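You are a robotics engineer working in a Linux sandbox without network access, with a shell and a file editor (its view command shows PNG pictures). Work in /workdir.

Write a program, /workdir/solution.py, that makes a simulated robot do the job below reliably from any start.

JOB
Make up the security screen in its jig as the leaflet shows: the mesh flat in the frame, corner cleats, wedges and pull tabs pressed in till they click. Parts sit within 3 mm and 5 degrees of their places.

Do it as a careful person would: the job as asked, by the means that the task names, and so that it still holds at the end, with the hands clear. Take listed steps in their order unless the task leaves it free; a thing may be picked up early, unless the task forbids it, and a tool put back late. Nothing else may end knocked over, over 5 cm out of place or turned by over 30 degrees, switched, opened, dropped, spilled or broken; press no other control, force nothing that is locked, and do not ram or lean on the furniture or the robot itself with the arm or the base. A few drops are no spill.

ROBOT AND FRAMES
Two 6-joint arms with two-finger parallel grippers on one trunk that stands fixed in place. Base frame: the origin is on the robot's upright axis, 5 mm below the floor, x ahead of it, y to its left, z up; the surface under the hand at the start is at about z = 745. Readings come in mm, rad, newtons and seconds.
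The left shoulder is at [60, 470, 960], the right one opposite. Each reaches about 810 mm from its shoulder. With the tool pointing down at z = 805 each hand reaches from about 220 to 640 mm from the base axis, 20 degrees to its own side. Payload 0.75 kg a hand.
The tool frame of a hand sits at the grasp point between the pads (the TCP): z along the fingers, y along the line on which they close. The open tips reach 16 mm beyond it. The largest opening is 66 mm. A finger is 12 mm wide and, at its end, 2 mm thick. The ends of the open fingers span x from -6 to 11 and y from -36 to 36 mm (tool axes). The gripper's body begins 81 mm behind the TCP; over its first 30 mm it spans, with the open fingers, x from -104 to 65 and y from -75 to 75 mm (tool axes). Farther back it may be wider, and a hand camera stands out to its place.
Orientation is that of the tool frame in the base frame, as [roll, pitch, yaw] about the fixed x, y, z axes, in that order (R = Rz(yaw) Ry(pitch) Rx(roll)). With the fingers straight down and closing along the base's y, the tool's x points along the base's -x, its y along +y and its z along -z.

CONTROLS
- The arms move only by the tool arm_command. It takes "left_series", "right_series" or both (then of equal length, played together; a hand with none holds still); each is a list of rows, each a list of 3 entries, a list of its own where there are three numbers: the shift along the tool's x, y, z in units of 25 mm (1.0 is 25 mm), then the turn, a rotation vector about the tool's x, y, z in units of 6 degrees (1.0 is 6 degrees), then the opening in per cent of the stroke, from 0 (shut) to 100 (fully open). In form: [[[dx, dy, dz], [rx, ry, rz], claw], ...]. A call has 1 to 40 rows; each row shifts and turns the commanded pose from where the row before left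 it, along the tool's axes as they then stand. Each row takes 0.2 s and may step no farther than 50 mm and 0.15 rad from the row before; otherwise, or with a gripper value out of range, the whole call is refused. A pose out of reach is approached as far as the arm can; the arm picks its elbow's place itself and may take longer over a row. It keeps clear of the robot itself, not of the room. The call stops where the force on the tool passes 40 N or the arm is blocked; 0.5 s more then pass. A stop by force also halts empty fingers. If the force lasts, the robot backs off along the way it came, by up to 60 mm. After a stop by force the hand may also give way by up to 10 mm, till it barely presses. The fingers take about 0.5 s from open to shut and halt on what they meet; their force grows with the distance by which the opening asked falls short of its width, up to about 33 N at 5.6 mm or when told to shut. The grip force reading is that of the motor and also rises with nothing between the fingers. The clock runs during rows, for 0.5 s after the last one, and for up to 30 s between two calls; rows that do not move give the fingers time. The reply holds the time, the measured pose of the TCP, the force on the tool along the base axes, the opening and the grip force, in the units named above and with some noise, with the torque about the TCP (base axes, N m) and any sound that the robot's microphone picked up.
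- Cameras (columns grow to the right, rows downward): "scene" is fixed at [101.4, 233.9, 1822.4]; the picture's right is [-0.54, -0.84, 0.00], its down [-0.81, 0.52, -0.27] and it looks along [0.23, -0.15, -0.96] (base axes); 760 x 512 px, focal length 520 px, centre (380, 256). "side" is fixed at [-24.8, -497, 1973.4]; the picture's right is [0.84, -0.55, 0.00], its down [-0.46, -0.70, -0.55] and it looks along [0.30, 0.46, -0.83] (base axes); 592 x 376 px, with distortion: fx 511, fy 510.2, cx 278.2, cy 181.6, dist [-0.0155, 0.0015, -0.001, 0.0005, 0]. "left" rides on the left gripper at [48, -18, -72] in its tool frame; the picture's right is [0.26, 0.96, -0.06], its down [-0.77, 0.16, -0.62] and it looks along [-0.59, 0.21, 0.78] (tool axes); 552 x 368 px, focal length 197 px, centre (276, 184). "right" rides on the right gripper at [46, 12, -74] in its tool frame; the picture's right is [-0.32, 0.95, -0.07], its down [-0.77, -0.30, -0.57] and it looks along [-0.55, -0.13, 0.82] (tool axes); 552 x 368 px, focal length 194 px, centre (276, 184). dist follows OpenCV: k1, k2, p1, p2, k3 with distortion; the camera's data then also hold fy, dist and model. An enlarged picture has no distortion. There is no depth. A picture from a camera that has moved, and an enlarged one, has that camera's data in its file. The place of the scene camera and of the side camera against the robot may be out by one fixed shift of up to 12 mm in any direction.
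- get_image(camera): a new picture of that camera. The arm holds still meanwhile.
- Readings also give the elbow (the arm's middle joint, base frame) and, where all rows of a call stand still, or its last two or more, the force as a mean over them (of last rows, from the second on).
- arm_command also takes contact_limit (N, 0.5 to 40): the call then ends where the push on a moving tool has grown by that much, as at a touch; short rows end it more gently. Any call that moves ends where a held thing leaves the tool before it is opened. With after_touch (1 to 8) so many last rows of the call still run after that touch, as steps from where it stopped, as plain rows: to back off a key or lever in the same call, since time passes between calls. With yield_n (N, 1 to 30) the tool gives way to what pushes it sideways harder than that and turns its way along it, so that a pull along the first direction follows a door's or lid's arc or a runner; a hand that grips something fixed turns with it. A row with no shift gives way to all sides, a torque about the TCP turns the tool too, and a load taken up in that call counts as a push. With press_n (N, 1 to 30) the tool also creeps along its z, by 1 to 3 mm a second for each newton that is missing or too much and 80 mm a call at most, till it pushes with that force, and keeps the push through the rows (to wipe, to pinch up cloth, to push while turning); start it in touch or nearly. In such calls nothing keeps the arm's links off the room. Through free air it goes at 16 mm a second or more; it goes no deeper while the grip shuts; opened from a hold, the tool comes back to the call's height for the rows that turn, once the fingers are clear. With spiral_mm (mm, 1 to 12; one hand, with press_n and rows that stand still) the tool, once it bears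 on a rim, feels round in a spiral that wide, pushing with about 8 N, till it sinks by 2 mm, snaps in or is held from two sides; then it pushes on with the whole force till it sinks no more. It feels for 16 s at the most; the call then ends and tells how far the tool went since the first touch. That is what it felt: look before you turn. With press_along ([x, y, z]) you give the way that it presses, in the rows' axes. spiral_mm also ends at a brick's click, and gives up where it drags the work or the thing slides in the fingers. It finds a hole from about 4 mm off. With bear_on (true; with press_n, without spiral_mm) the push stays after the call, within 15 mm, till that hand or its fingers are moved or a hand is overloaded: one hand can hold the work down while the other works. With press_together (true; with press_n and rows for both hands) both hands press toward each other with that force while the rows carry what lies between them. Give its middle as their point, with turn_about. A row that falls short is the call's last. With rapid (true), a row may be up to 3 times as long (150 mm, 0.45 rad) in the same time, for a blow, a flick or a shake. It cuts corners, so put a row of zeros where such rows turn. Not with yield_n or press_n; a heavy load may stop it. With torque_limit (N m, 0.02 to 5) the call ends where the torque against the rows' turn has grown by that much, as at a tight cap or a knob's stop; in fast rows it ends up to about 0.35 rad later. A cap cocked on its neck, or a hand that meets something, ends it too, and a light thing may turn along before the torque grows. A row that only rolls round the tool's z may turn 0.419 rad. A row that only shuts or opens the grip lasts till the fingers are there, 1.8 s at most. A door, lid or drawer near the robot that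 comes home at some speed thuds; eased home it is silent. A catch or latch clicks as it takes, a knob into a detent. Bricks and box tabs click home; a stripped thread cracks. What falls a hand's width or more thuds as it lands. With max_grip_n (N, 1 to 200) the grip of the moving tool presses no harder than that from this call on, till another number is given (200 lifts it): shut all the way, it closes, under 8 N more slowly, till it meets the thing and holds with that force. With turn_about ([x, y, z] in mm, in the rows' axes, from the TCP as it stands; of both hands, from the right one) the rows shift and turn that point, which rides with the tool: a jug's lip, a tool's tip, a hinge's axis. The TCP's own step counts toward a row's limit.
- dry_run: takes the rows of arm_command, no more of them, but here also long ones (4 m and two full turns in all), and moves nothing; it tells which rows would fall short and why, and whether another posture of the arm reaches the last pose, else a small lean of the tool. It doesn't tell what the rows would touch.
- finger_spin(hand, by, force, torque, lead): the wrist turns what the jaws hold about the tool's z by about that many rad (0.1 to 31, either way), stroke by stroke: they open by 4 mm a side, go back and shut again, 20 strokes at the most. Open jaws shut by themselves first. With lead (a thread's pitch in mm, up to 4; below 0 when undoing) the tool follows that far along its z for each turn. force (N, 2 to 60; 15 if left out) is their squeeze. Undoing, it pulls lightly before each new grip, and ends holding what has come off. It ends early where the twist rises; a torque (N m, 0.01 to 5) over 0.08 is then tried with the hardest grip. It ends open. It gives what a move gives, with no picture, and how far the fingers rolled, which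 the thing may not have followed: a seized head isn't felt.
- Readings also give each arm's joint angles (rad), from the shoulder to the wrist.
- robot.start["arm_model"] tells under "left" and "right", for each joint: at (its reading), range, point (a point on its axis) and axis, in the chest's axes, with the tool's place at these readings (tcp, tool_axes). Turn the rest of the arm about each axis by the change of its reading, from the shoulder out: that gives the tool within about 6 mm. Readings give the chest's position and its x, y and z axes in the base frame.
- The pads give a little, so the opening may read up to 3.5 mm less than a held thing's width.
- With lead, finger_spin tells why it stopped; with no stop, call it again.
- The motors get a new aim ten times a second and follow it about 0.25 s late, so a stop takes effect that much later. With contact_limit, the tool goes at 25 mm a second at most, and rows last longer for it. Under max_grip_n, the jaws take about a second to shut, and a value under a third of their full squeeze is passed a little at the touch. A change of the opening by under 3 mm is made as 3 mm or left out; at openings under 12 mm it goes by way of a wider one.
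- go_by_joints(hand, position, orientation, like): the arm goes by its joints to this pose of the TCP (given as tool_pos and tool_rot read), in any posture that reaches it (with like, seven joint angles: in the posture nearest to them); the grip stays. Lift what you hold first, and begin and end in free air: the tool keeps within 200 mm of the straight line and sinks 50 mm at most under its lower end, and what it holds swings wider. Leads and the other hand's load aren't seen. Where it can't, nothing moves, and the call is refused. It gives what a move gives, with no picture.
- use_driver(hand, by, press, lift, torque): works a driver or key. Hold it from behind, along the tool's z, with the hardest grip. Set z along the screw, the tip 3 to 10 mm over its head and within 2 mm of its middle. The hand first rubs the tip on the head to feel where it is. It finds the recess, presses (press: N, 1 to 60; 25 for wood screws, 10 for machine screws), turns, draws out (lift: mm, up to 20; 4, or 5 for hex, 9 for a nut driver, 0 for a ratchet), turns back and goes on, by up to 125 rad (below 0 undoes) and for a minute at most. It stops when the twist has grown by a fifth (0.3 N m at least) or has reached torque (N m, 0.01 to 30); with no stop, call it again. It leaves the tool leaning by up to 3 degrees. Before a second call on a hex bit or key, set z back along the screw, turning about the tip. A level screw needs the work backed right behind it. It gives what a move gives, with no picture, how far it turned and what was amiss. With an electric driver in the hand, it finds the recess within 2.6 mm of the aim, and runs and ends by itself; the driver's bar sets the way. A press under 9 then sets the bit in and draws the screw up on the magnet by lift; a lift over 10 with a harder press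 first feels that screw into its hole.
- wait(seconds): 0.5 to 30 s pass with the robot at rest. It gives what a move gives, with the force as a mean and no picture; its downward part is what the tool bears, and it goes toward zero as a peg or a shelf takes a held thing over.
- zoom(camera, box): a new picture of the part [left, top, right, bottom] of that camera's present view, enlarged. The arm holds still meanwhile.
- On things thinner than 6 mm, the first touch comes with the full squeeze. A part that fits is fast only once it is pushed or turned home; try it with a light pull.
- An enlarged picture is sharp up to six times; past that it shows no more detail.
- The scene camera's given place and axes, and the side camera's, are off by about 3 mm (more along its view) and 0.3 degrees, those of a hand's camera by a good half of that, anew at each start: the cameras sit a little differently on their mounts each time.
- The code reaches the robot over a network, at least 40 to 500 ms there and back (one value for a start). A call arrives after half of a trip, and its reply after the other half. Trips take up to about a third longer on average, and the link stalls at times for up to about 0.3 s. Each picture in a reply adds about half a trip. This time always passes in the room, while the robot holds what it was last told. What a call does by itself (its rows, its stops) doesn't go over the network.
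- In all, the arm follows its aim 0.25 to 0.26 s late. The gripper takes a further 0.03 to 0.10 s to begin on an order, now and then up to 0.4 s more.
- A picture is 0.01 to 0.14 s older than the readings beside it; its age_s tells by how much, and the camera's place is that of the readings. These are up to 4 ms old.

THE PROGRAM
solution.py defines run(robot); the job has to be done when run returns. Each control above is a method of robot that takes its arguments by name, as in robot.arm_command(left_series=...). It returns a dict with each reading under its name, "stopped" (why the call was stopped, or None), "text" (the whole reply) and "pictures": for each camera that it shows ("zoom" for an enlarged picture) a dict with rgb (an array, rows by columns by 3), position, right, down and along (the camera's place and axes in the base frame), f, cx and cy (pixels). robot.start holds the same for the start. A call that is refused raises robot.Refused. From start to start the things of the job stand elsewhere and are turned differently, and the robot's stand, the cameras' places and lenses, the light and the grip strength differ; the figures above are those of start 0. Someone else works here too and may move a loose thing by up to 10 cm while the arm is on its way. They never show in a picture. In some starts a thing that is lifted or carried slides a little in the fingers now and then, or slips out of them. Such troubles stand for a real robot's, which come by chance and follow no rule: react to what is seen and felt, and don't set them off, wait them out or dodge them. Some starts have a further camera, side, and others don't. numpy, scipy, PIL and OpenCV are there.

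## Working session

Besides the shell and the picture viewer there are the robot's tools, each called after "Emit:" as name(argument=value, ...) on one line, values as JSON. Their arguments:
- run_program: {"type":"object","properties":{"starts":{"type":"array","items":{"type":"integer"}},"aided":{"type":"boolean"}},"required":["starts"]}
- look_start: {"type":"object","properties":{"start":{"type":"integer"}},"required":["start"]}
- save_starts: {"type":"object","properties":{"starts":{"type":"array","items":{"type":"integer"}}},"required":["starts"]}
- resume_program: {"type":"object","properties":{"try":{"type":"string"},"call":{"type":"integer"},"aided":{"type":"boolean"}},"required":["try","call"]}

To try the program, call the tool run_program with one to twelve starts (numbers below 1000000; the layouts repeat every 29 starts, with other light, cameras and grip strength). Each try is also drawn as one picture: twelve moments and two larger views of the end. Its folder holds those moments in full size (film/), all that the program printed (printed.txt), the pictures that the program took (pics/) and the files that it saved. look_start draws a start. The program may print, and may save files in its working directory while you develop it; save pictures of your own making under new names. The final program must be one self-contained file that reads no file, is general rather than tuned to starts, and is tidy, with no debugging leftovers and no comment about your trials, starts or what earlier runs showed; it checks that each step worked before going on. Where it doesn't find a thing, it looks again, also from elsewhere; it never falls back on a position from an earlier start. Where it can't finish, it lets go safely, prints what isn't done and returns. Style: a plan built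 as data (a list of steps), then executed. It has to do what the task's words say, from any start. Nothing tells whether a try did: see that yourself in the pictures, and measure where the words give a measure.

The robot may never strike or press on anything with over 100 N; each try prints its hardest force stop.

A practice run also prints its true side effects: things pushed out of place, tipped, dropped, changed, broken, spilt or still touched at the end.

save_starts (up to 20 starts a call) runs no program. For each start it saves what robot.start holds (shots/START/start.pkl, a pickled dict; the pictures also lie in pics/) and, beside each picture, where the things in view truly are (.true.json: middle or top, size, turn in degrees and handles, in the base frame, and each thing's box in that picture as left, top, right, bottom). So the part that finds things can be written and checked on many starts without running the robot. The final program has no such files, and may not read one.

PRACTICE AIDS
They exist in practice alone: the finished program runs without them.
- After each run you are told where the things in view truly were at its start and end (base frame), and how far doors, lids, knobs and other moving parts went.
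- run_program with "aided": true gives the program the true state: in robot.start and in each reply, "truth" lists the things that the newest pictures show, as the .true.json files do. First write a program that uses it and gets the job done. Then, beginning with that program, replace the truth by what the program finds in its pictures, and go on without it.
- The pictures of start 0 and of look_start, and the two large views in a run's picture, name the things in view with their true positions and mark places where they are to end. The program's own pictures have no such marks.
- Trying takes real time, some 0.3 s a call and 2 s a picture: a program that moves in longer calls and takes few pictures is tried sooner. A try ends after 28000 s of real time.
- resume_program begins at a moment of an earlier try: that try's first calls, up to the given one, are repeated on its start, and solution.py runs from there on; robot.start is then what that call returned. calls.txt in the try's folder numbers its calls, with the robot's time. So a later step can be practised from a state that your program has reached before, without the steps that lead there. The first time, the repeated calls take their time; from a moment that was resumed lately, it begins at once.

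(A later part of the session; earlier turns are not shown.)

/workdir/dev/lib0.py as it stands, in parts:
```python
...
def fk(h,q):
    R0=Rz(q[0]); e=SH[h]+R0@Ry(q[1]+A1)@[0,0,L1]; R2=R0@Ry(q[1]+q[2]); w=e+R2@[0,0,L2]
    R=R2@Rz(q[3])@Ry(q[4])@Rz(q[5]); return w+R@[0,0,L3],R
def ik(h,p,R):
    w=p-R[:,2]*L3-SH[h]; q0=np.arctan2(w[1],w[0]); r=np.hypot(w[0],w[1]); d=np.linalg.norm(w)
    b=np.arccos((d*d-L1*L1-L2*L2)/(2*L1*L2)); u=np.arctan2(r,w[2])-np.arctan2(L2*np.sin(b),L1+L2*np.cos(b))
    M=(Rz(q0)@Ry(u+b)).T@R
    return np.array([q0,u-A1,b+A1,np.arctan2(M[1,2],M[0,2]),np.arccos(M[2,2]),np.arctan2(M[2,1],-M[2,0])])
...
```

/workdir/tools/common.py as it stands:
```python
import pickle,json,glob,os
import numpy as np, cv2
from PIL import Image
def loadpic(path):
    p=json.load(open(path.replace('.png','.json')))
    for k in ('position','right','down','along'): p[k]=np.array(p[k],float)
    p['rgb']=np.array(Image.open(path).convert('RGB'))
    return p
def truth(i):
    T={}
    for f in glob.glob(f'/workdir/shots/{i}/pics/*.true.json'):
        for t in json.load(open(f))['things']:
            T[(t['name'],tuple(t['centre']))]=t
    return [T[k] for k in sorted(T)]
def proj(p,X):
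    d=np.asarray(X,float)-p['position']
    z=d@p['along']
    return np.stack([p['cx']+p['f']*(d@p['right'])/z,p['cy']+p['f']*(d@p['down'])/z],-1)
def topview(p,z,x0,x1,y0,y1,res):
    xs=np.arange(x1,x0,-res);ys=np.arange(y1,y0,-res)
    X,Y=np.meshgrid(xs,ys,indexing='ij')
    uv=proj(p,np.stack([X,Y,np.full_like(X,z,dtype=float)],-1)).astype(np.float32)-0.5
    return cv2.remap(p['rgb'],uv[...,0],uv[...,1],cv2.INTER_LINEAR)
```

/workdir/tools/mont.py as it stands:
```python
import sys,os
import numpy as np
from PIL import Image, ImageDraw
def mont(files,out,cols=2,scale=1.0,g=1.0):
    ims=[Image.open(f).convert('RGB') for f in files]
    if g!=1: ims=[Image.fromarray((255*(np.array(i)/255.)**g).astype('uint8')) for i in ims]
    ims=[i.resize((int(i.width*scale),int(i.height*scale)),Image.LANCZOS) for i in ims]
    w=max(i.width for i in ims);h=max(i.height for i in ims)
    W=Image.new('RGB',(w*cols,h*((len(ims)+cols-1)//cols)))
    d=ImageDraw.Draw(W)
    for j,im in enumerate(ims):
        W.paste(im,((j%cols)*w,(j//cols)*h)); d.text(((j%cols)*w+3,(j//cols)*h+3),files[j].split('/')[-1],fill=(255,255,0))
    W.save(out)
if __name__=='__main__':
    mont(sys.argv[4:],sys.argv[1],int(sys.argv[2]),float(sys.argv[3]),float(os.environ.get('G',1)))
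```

Emit:
run_program(starts=[0], aided=true)

```text
start 0: the program crashed; ended at 19 s after 18 calls; force stops 0; side effects: ss cleat2 is still touched; picture: runs/006_start0/film.png
truly, at the start (base frame, mm): long frame bar middle [675.0, 393.0, 752.0], turned 54.0 degrees; short frame bar middle [364.0, 419.0, 752.0], turned -74.0 degrees; long frame bar middle [510.0, 473.0, 752.0], turned -66.0 degrees; short frame bar middle [299.0, 354.0, 752.0], turned -75.0 degrees; steel mesh sheet middle [523.0, -199.0, 772.0], turned -80.0 degrees; corner cleat middle [291.0, 573.0, 753.0], turned 123.0 degrees; long mesh wedge middle [398.0, -228.0, 761.0], turned -85.0 degrees; corner cleat middle [224.0, 391.0, 753.0], turned 1.0 degrees; short mesh wedge middle [314.0, -235.0, 761.0], turned 95.0 degrees; pull tab middle [292.0, -8.0, 752.0], turned -11.0 degrees; corner cleat middle [287.0, 169.0, 753.0], turned 87.0 degrees; long mesh wedge middle [356.0, -231.0, 761.0], turned -85.0 degrees; corner cleat middle [252.0, 77.0, 753.0], turned 25.0 degrees; short mesh wedge middle [473.0, -66.0, 752.0], turned 3.0 degrees; pull tab middle [294.0, -72.0, 752.0], turned -77.0 degrees; wedge board middle [335.0, -233.0, 753.0], turned -85.0 degrees
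truly, at the end (base frame, mm): long frame bar middle [675.0, 393.0, 752.0], turned 54.0 degrees; short frame bar middle [364.0, 419.0, 752.0], turned -74.0 degrees; long frame bar middle [510.0, 473.0, 752.0], turned -66.0 degrees; short frame bar middle [299.0, 354.0, 752.0], turned -75.0 degrees; steel mesh sheet middle [523.0, -199.0, 772.0], turned -80.0 degrees; corner cleat middle [291.0, 573.0, 753.0], turned 123.0 degrees; long mesh wedge middle [398.0, -228.0, 761.0], turned -85.0 degrees; corner cleat middle [224.0, 391.0, 753.0], turned 1.0 degrees; short mesh wedge middle [314.0, -235.0, 761.0], turned 95.0 degrees; pull tab middle [292.0, -8.0, 752.0], turned -11.0 degrees; corner cleat middle [332.0, -3.0, 909.0], turned 47.0 degrees; long mesh wedge middle [356.0, -231.0, 761.0], turned -85.0 degrees; corner cleat middle [252.0, 77.0, 753.0], turned 25.0 degrees; short mesh wedge middle [473.0, -66.0, 752.0], turned 3.0 degrees; pull tab middle [294.0, -72.0, 752.0], turned -77.0 degrees; wedge board middle [335.0, -233.0, 753.0], turned -85.0 degrees
left cmd [289.5 163.3 768.7] err [ 1.1  2.8 -2.4] [0.5 0.5 0.1] F [0.7, 0.1, 3.1] None
left cmd [289.5 163.3 768.7] err [ 0.8  2.4 -2.7] [ 0.5  0.4 -0. ] F [1.0, -0.7, 3.9] None
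47.3 33.0
Traceback (most recent call last):
  File "solution.py", line 68, in run
    show('left','right',[290,165],-3,[-3,-45,-93],767,3,[-20]*4)
    ~~~~^^^^^^^^^^^^^^^^^^^^^^^^^^^^^^^^^^^^^^^^^^^^^^^^^^^^^^^^
  File "solution.py", line 62, in show
    goj(h,[330,-sg*off,935],Rz(rad(y))@D)
    ~~~^^^^^^^^^^^^^^^^^^^^^^^^^^^^^^^^^^
  File "solution.py", line 49, in goj
    b.last=robot.go_by_joints(hand=h,position=[float(x) for x in p],orientation=list(Ro.from_matrix(R).as_euler('xyz')))
           ~~~~~~~~~~~~~~~~~~^^^^^^^^^^^^^^^^^^^^^^^^^^^^^^^^^^^^^^^^^^^^^^^^^^^^^^^^^^^^^^^^^^^^^^^^^^^^^^^^^^^^^^^^^^^
Refused: it found no way there; nothing moved
```

View /tmp/m1.png

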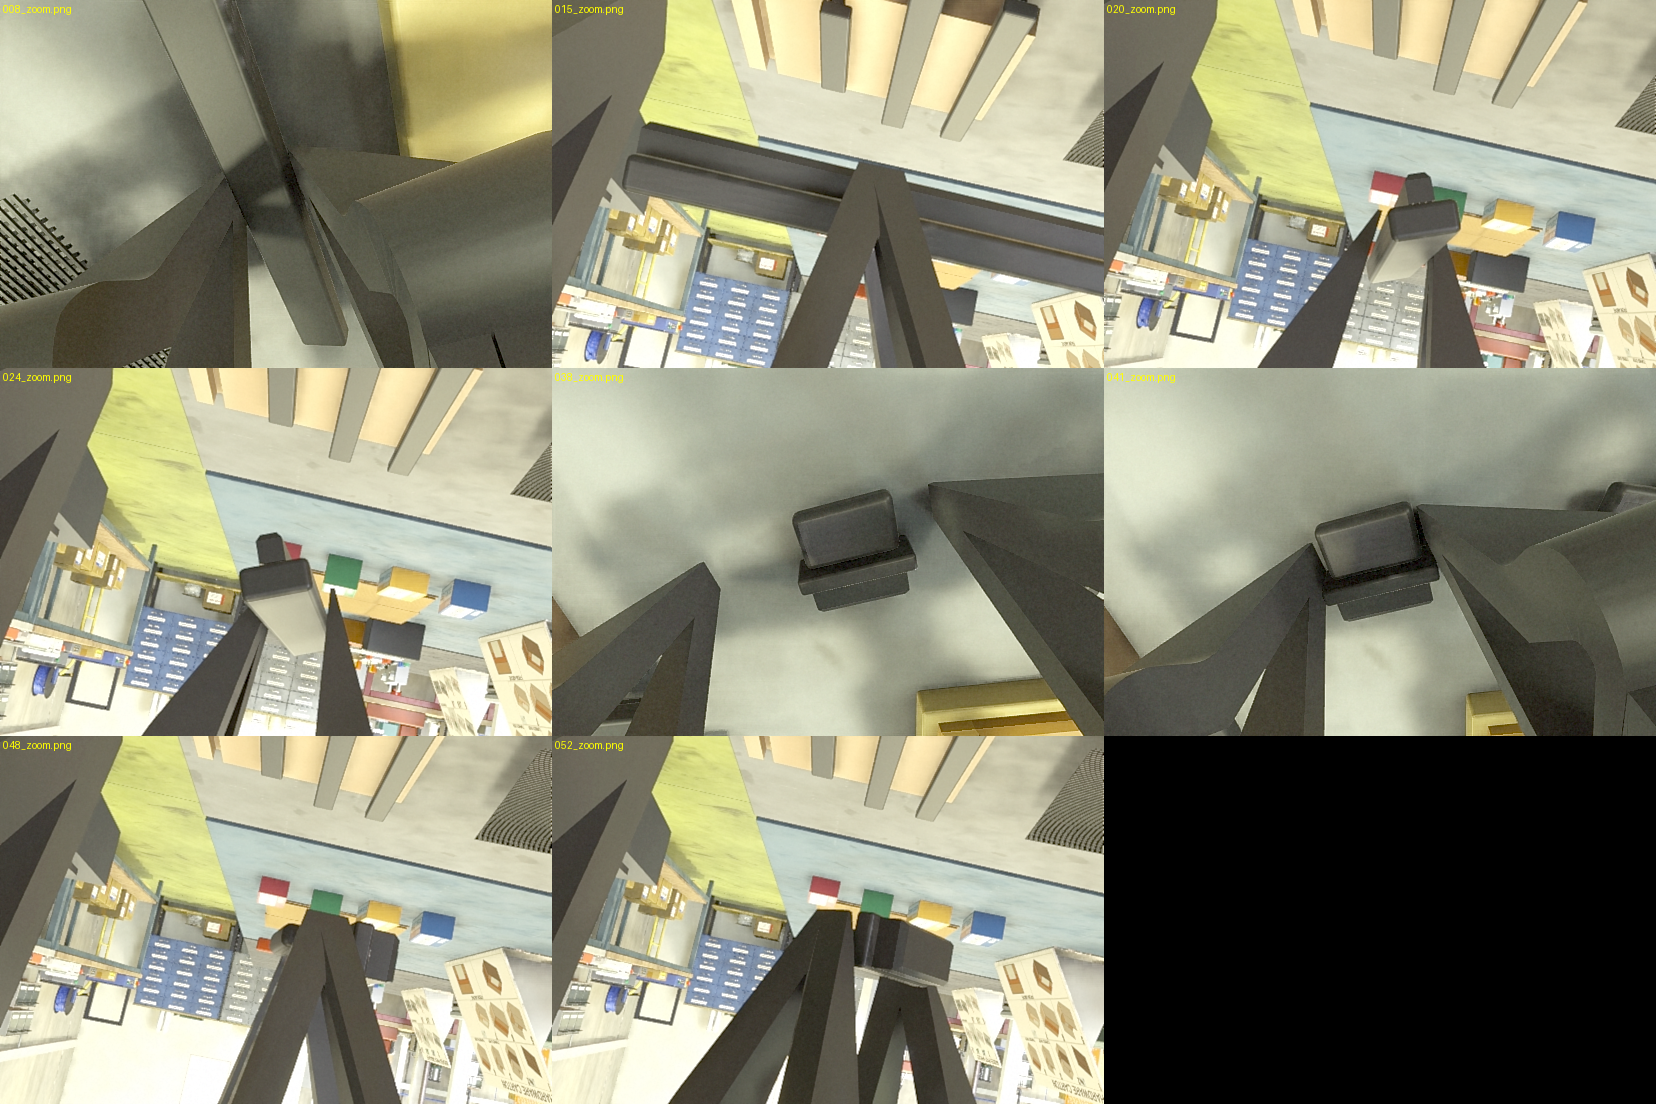

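```bash
cd /workdir; sed -i "s/goj(h,\[330,-sg\*off,935\]/b.move(h,[330,-sg*off,935]/; s/\[-3,-45,-93\],767/[-3,-45,-93,30],771/" solution.py
```

```text
(no output)
```

Emit:
run_program(starts=[0], aided=true)

```text
start 0: the program ran to its end; ended at 304 s after 328 calls; force stops 0; side effects: none; picture: runs/007_start0/film.png
truly, at the start (base frame, mm): long frame bar middle [675.0, 393.0, 752.0], turned 54.0 degrees; short frame bar middle [364.0, 419.0, 752.0], turned -74.0 degrees; long frame bar middle [510.0, 473.0, 752.0], turned -66.0 degrees; short frame bar middle [299.0, 354.0, 752.0], turned -75.0 degrees; steel mesh sheet middle [523.0, -199.0, 772.0], turned -80.0 degrees; corner cleat middle [291.0, 573.0, 753.0], turned 123.0 degrees; long mesh wedge middle [398.0, -228.0, 761.0], turned -85.0 degrees; corner cleat middle [224.0, 391.0, 753.0], turned 1.0 degrees; short mesh wedge middle [314.0, -235.0, 761.0], turned 95.0 degrees; pull tab middle [292.0, -8.0, 752.0], turned -11.0 degrees; corner cleat middle [287.0, 169.0, 753.0], turned 87.0 degrees; long mesh wedge middle [356.0, -231.0, 761.0], turned -85.0 degrees; corner cleat middle [252.0, 77.0, 753.0], turned 25.0 degrees; short mesh wedge middle [473.0, -66.0, 752.0], turned 3.0 degrees; pull tab middle [294.0, -72.0, 752.0], turned -77.0 degrees; wedge board middle [335.0, -233.0, 753.0], turned -85.0 degrees
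truly, at the end (base frame, mm): long frame bar middle [675.0, 393.0, 752.0], turned 54.0 degrees; short frame bar middle [364.0, 418.0, 752.0], turned -74.0 degrees; long frame bar middle [510.0, 473.0, 752.0], turned -66.0 degrees; short frame bar middle [299.0, 354.0, 752.0], turned -75.0 degrees; steel mesh sheet middle [523.0, -199.0, 772.0], turned -80.0 degrees; corner cleat middle [291.0, 573.0, 753.0], turned 123.0 degrees; long mesh wedge middle [398.0, -228.0, 761.0], turned -85.0 degrees; corner cleat middle [224.0, 391.0, 753.0], turned 1.0 degrees; short mesh wedge middle [314.0, -235.0, 761.0], turned 95.0 degrees; pull tab middle [292.0, -8.0, 752.0], turned -11.0 degrees; corner cleat middle [282.0, 167.0, 753.0], turned 88.0 degrees; long mesh wedge middle [356.0, -231.0, 761.0], turned -85.0 degrees; corner cleat middle [252.0, 77.0, 753.0], turned 25.0 degrees; short mesh wedge middle [473.0, -66.0, 752.0], turned 3.0 degrees; pull tab middle [294.0, -72.0, 752.0], turned -77.0 degrees; wedge board middle [335.0, -233.0, 753.0], turned -85.0 degrees
left cmd [289.6 163.2 773.2] err [ 1.3  2.8 -2.7] [0.5 0.4 0.1] F [0.1, 0.7, 2.0] None
left cmd [289.6 163.2 773.2] err [ 1.2  2.5 -2.9] [0.4 0.4 0.1] F [1.0, -0.6, 3.9] None
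46.9 33.0
left cmd [365.8 420.3 765.5] err [-2.2 -1.4 -1.7] [-0.1  0.3 -0. ] F [0.4, -0.1, 2.2] None
left cmd [365.8 420.3 765.5] err [-2.6 -0.5 -2.1] [ 0.1  0.3 -0.3] F [-0.5, 0.0, 3.3] None
35.5 33.1
```

```bash
cd /workdir; P=runs/007_start0/pics; Z=($(ls $P/*_zoom.png)); echo ${#Z[@]}; G=0.8 python3 tools/mont.py /tmp/m1.png 3 1 ${Z[@]:2:4} ${Z[@]:7:5}
```

```text
12
```

View /tmp/m1.png

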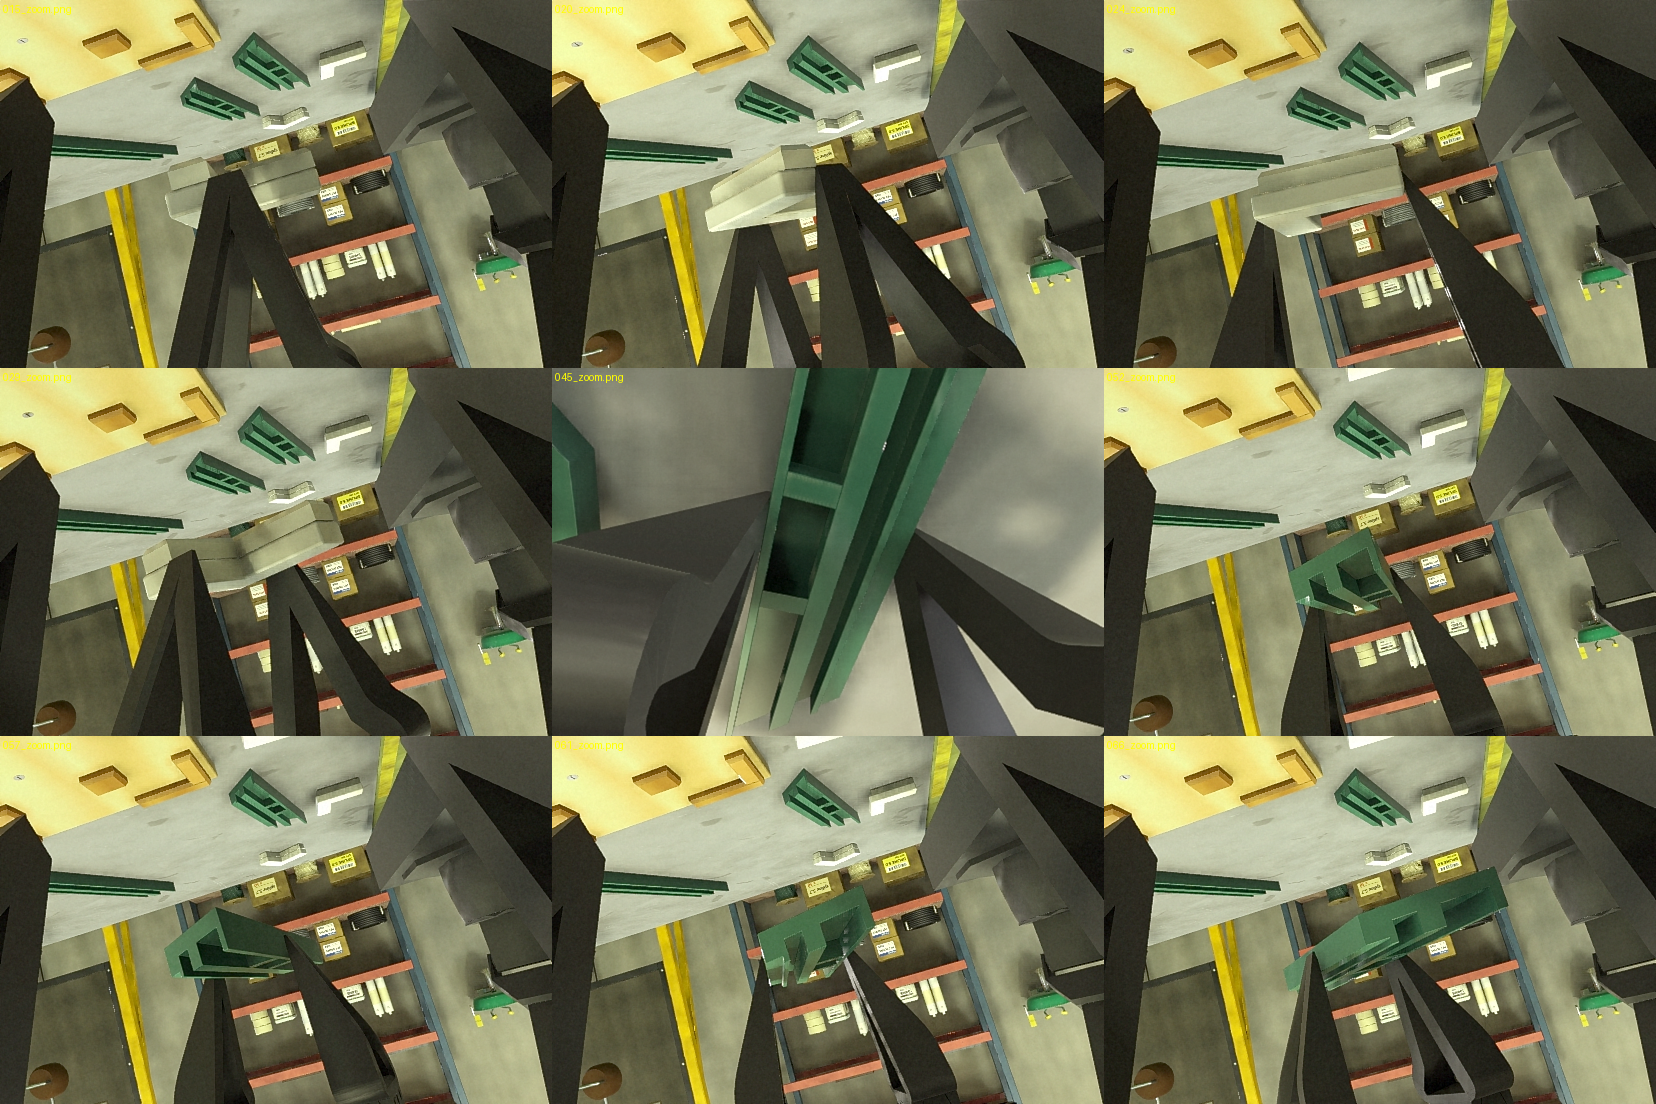

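```bash
cd /workdir; cat > /tmp/a.py <<'E'
import sys; sys.path.insert(0,'tools'); sys.path.insert(0,'dev')
from common import *
from lib0 import *
def crop(f,box,k,g=0.7,rot=0):
    im=Image.open(f).convert('RGB').crop(box); im=im.resize((im.width*k,im.height*k),Image.BICUBIC).rotate(rot)
    return Image.fromarray((255*(np.array(im)/255.)**g).astype('uint8'))
W=Image.new('RGB',(1500,900))
W.paste(crop('runs/007_start0/pics/066_zoom.png',(170,120,420,270),4,rot=159),(0,-100))
W.paste(crop('runs/007_start0/pics/061_zoom.png',(200,140,325,265),4,rot=159),(1000,0))
W.paste(crop('runs/007_start0/pics/052_zoom.png',(175,150,300,255),4,rot=159),(0,480))
W.paste(crop('runs/007_start0/pics/024_zoom.png',(135,135,315,245),3,1.2,rot=169),(500,520))
W.paste(crop('runs/005_start0/pics/024_zoom.png',(230,155,320,245),4,rot=172),(1100,520))
W.save('/tmp/a.png')
L=pickle.load(open('runs/007_start0/log.pkl','rb'))
L=L[-264:]
def jac(h,q):
    p,R=fk(h,q);J=np.zeros((6,6))
    for j in range(6):
        d=q.copy();d[j]+=1e-5;p2,R2=fk(h,d);J[:3,j]=(p2-p)/1e-2;J[3:,j]=Ro.from_matrix(R2@R.T).as_rotvec()/1e-5
    return J
np.set_printoptions(linewidth=200,suppress=True,precision=1)
for hi,h in enumerate(('left','right')):
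    E=[];T=[]
    for j in range(6):
        S=L[hi*132+j*22:hi*132+j*22+22]
        qc=np.array([ik(h,l[2],l[3]) for l in S]);qm=np.array([ik(h,np.array(l[4][h+'_tool_pos']),Ro.from_euler('xyz',l[4][h+'_tool_rot']).as_matrix()) for l in S])
        print(h,j,((qc-qm)[:,j]*1000).round(0).astype(int))
        E+=list(qc-qm);T+=[jac(h,q).T@np.r_[l[4][h+'_force'],l[4][h+'_torque']] for q,l in zip(qm,S)]
    E=np.array(E);T=np.array(T)
    for j in range(6):
        k,c=np.polyfit(E[:,j],-T[:,j],1); print(j,'K %.1f off %.1f mrad, res %.3f'%(k,-c/k*1000,np.std(-T[:,j]-k*E[:,j]-c)))
E
python3 /tmp/a.py
```

```text
left 0 [  5   7   7  11   4  -1  -4  -6  -5 -10  -6  -7  -8  -8 -10  -4   0   4   3   1   7   6]
left 1 [ -3  -4  -5  -2  -7 -11 -17 -20 -22 -24 -20 -23 -21 -21 -19 -14  -8  -4  -4  -2  -4   0]
left 2 [ -1  -1  -4  -1  -6 -11 -14 -15 -12 -13 -14 -14 -20 -20 -15 -10  -5  -2  -5   0  -4  -6]
left 3 [ 5  5  1  5 -6 -4 -3 -3 -1 -1 -1 -1 -7 -5 -3  1  4  9  2  7  1  5]
left 4 [ 7  8  3  4  4 -2 -3 -2 -2 -2 -3 -2 -3 -3 -2  7  5  7  7  1  9 10]
left 5 [  4   5  -1   2 -10  -6 -13 -10 -12  -3 -11  -3 -15 -11  -9   2  -7   4  -1   2   5  -1]
0 K 32.7 off -3.1 mrad, res 0.147
1 K 36.4 off -13.6 mrad, res 0.288
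2 K 187.8 off -9.0 mrad, res 0.593
3 K 11.8 off -5.8 mrad, res 0.113
4 K 39.1 off -2.5 mrad, res 0.444
5 K 5.1 off -5.1 mrad, res 0.051
right 0 [ 5 10  4 10  5  0 -7 -6 -6 -5 -5 -4 -8 -3 -4  1  6 10  3  5  9  7]
right 1 [ -4  -2  -3  -3  -7 -13 -17 -21 -20 -25 -18 -21 -24 -20 -23 -17 -13  -8  -3   0  -6  -1]
right 2 [  1  -3  -2  -2  -6 -12 -13 -17 -15 -16 -13 -13 -17 -17 -20 -14 -10  -6  -3  -6  -5  -4]
right 3 [ 5  5  5  8 -3  0 -7 -6 -2  3  3 -6 -1 -7 -3 -1  0  1  2  5  6  7]
right 4 [ 3 10 10 10 -1 -6  0  3 -1 -3  0 -2  0  1  0  8  8  7  5  6  5  7]
right 5 [  9  10   7   2  -4  -8  -8 -11  -6  -2   2  -4  -7 -10  -6   8   0   4  13   9   5   8]
0 K 20.3 off 1.2 mrad, res 0.175
1 K 53.3 off -9.4 mrad, res 0.391
2 K 190.7 off -8.6 mrad, res 0.611
3 K 8.2 off -2.9 mrad, res 0.116
4 K 59.9 off 2.1 mrad, res 0.389
5 K 6.7 off 1.3 mrad, res 0.049
```

View /tmp/a.png

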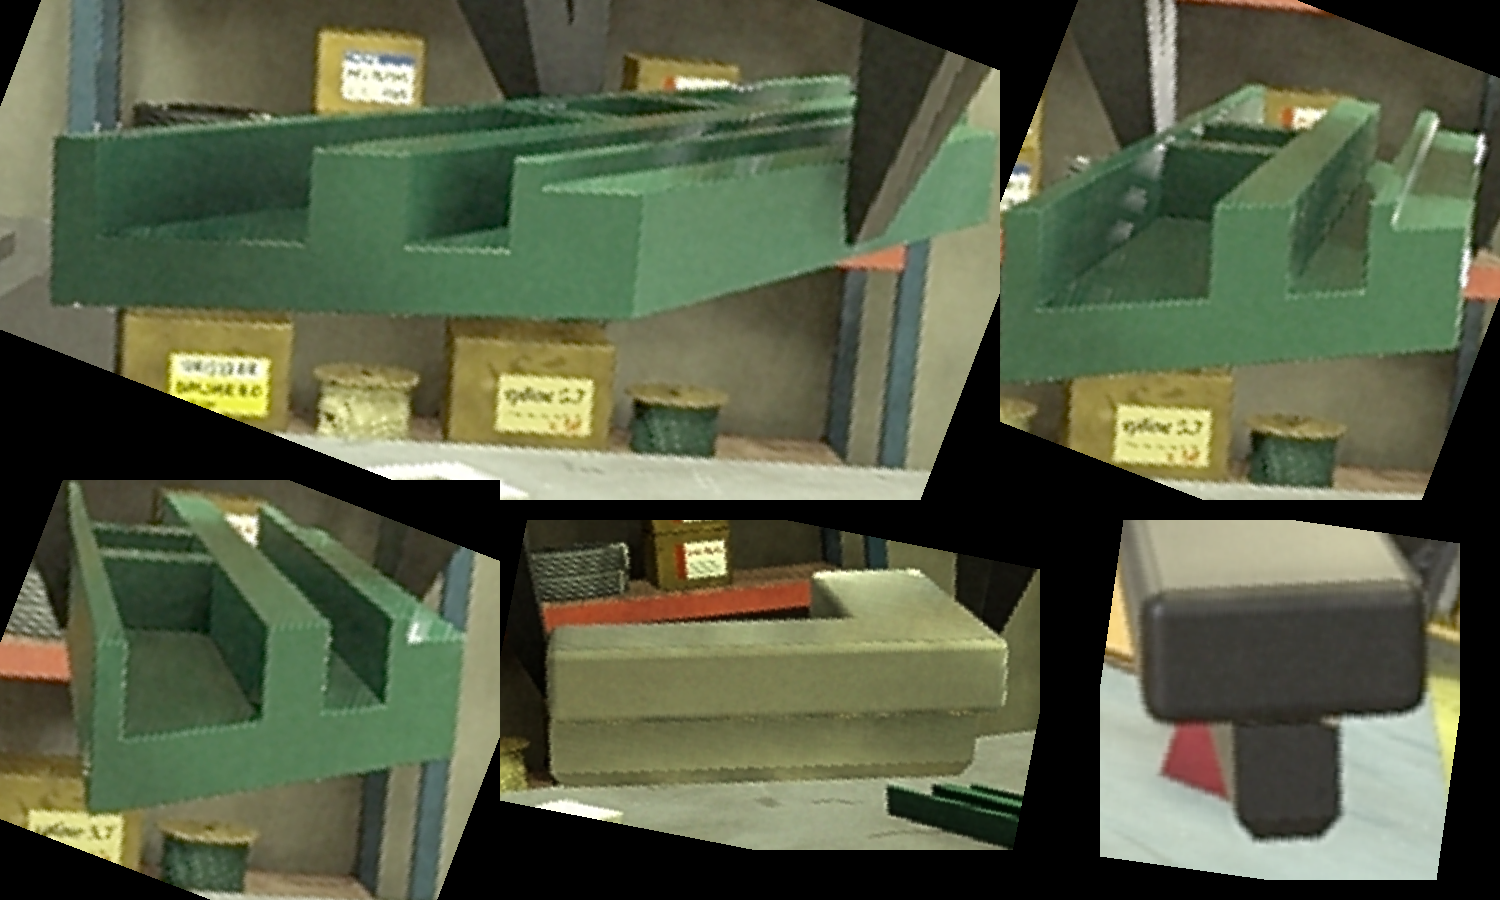

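```bash
cd /workdir; cat > /tmp/a.py <<'E'
import sys; sys.path.insert(0,'tools'); sys.path.insert(0,'dev')
from common import *
Z=sorted(glob.glob('runs/004_start0/pics/*zoom.png'))
p=loadpic(Z[0]); im=topview(p,757,320,580,-50,270,0.35).copy()
for x in range(320,581,20):
    r=int((580-x)/.35); cv2.line(im,(0,r),(12,r),(255,0,255)); cv2.putText(im,str(x),(14,r+4),0,0.35,(255,0,255))
for y in range(-40,271,20):
    c=int((270-y)/.35); cv2.line(im,(c,0),(c,12),(255,0,255)); cv2.putText(im,str(y),(c-10,22),0,0.35,(255,0,255))
W=Image.new('RGB',(1680,1024)); W.paste(Image.fromarray(im),(0,0)); W.paste(Image.open(Z[2]),(920,0)); W.paste(Image.open(Z[16]),(920,512)); W.save('/tmp/a.png')
E
python3 /tmp/a.py
```

```text
(no output)
```

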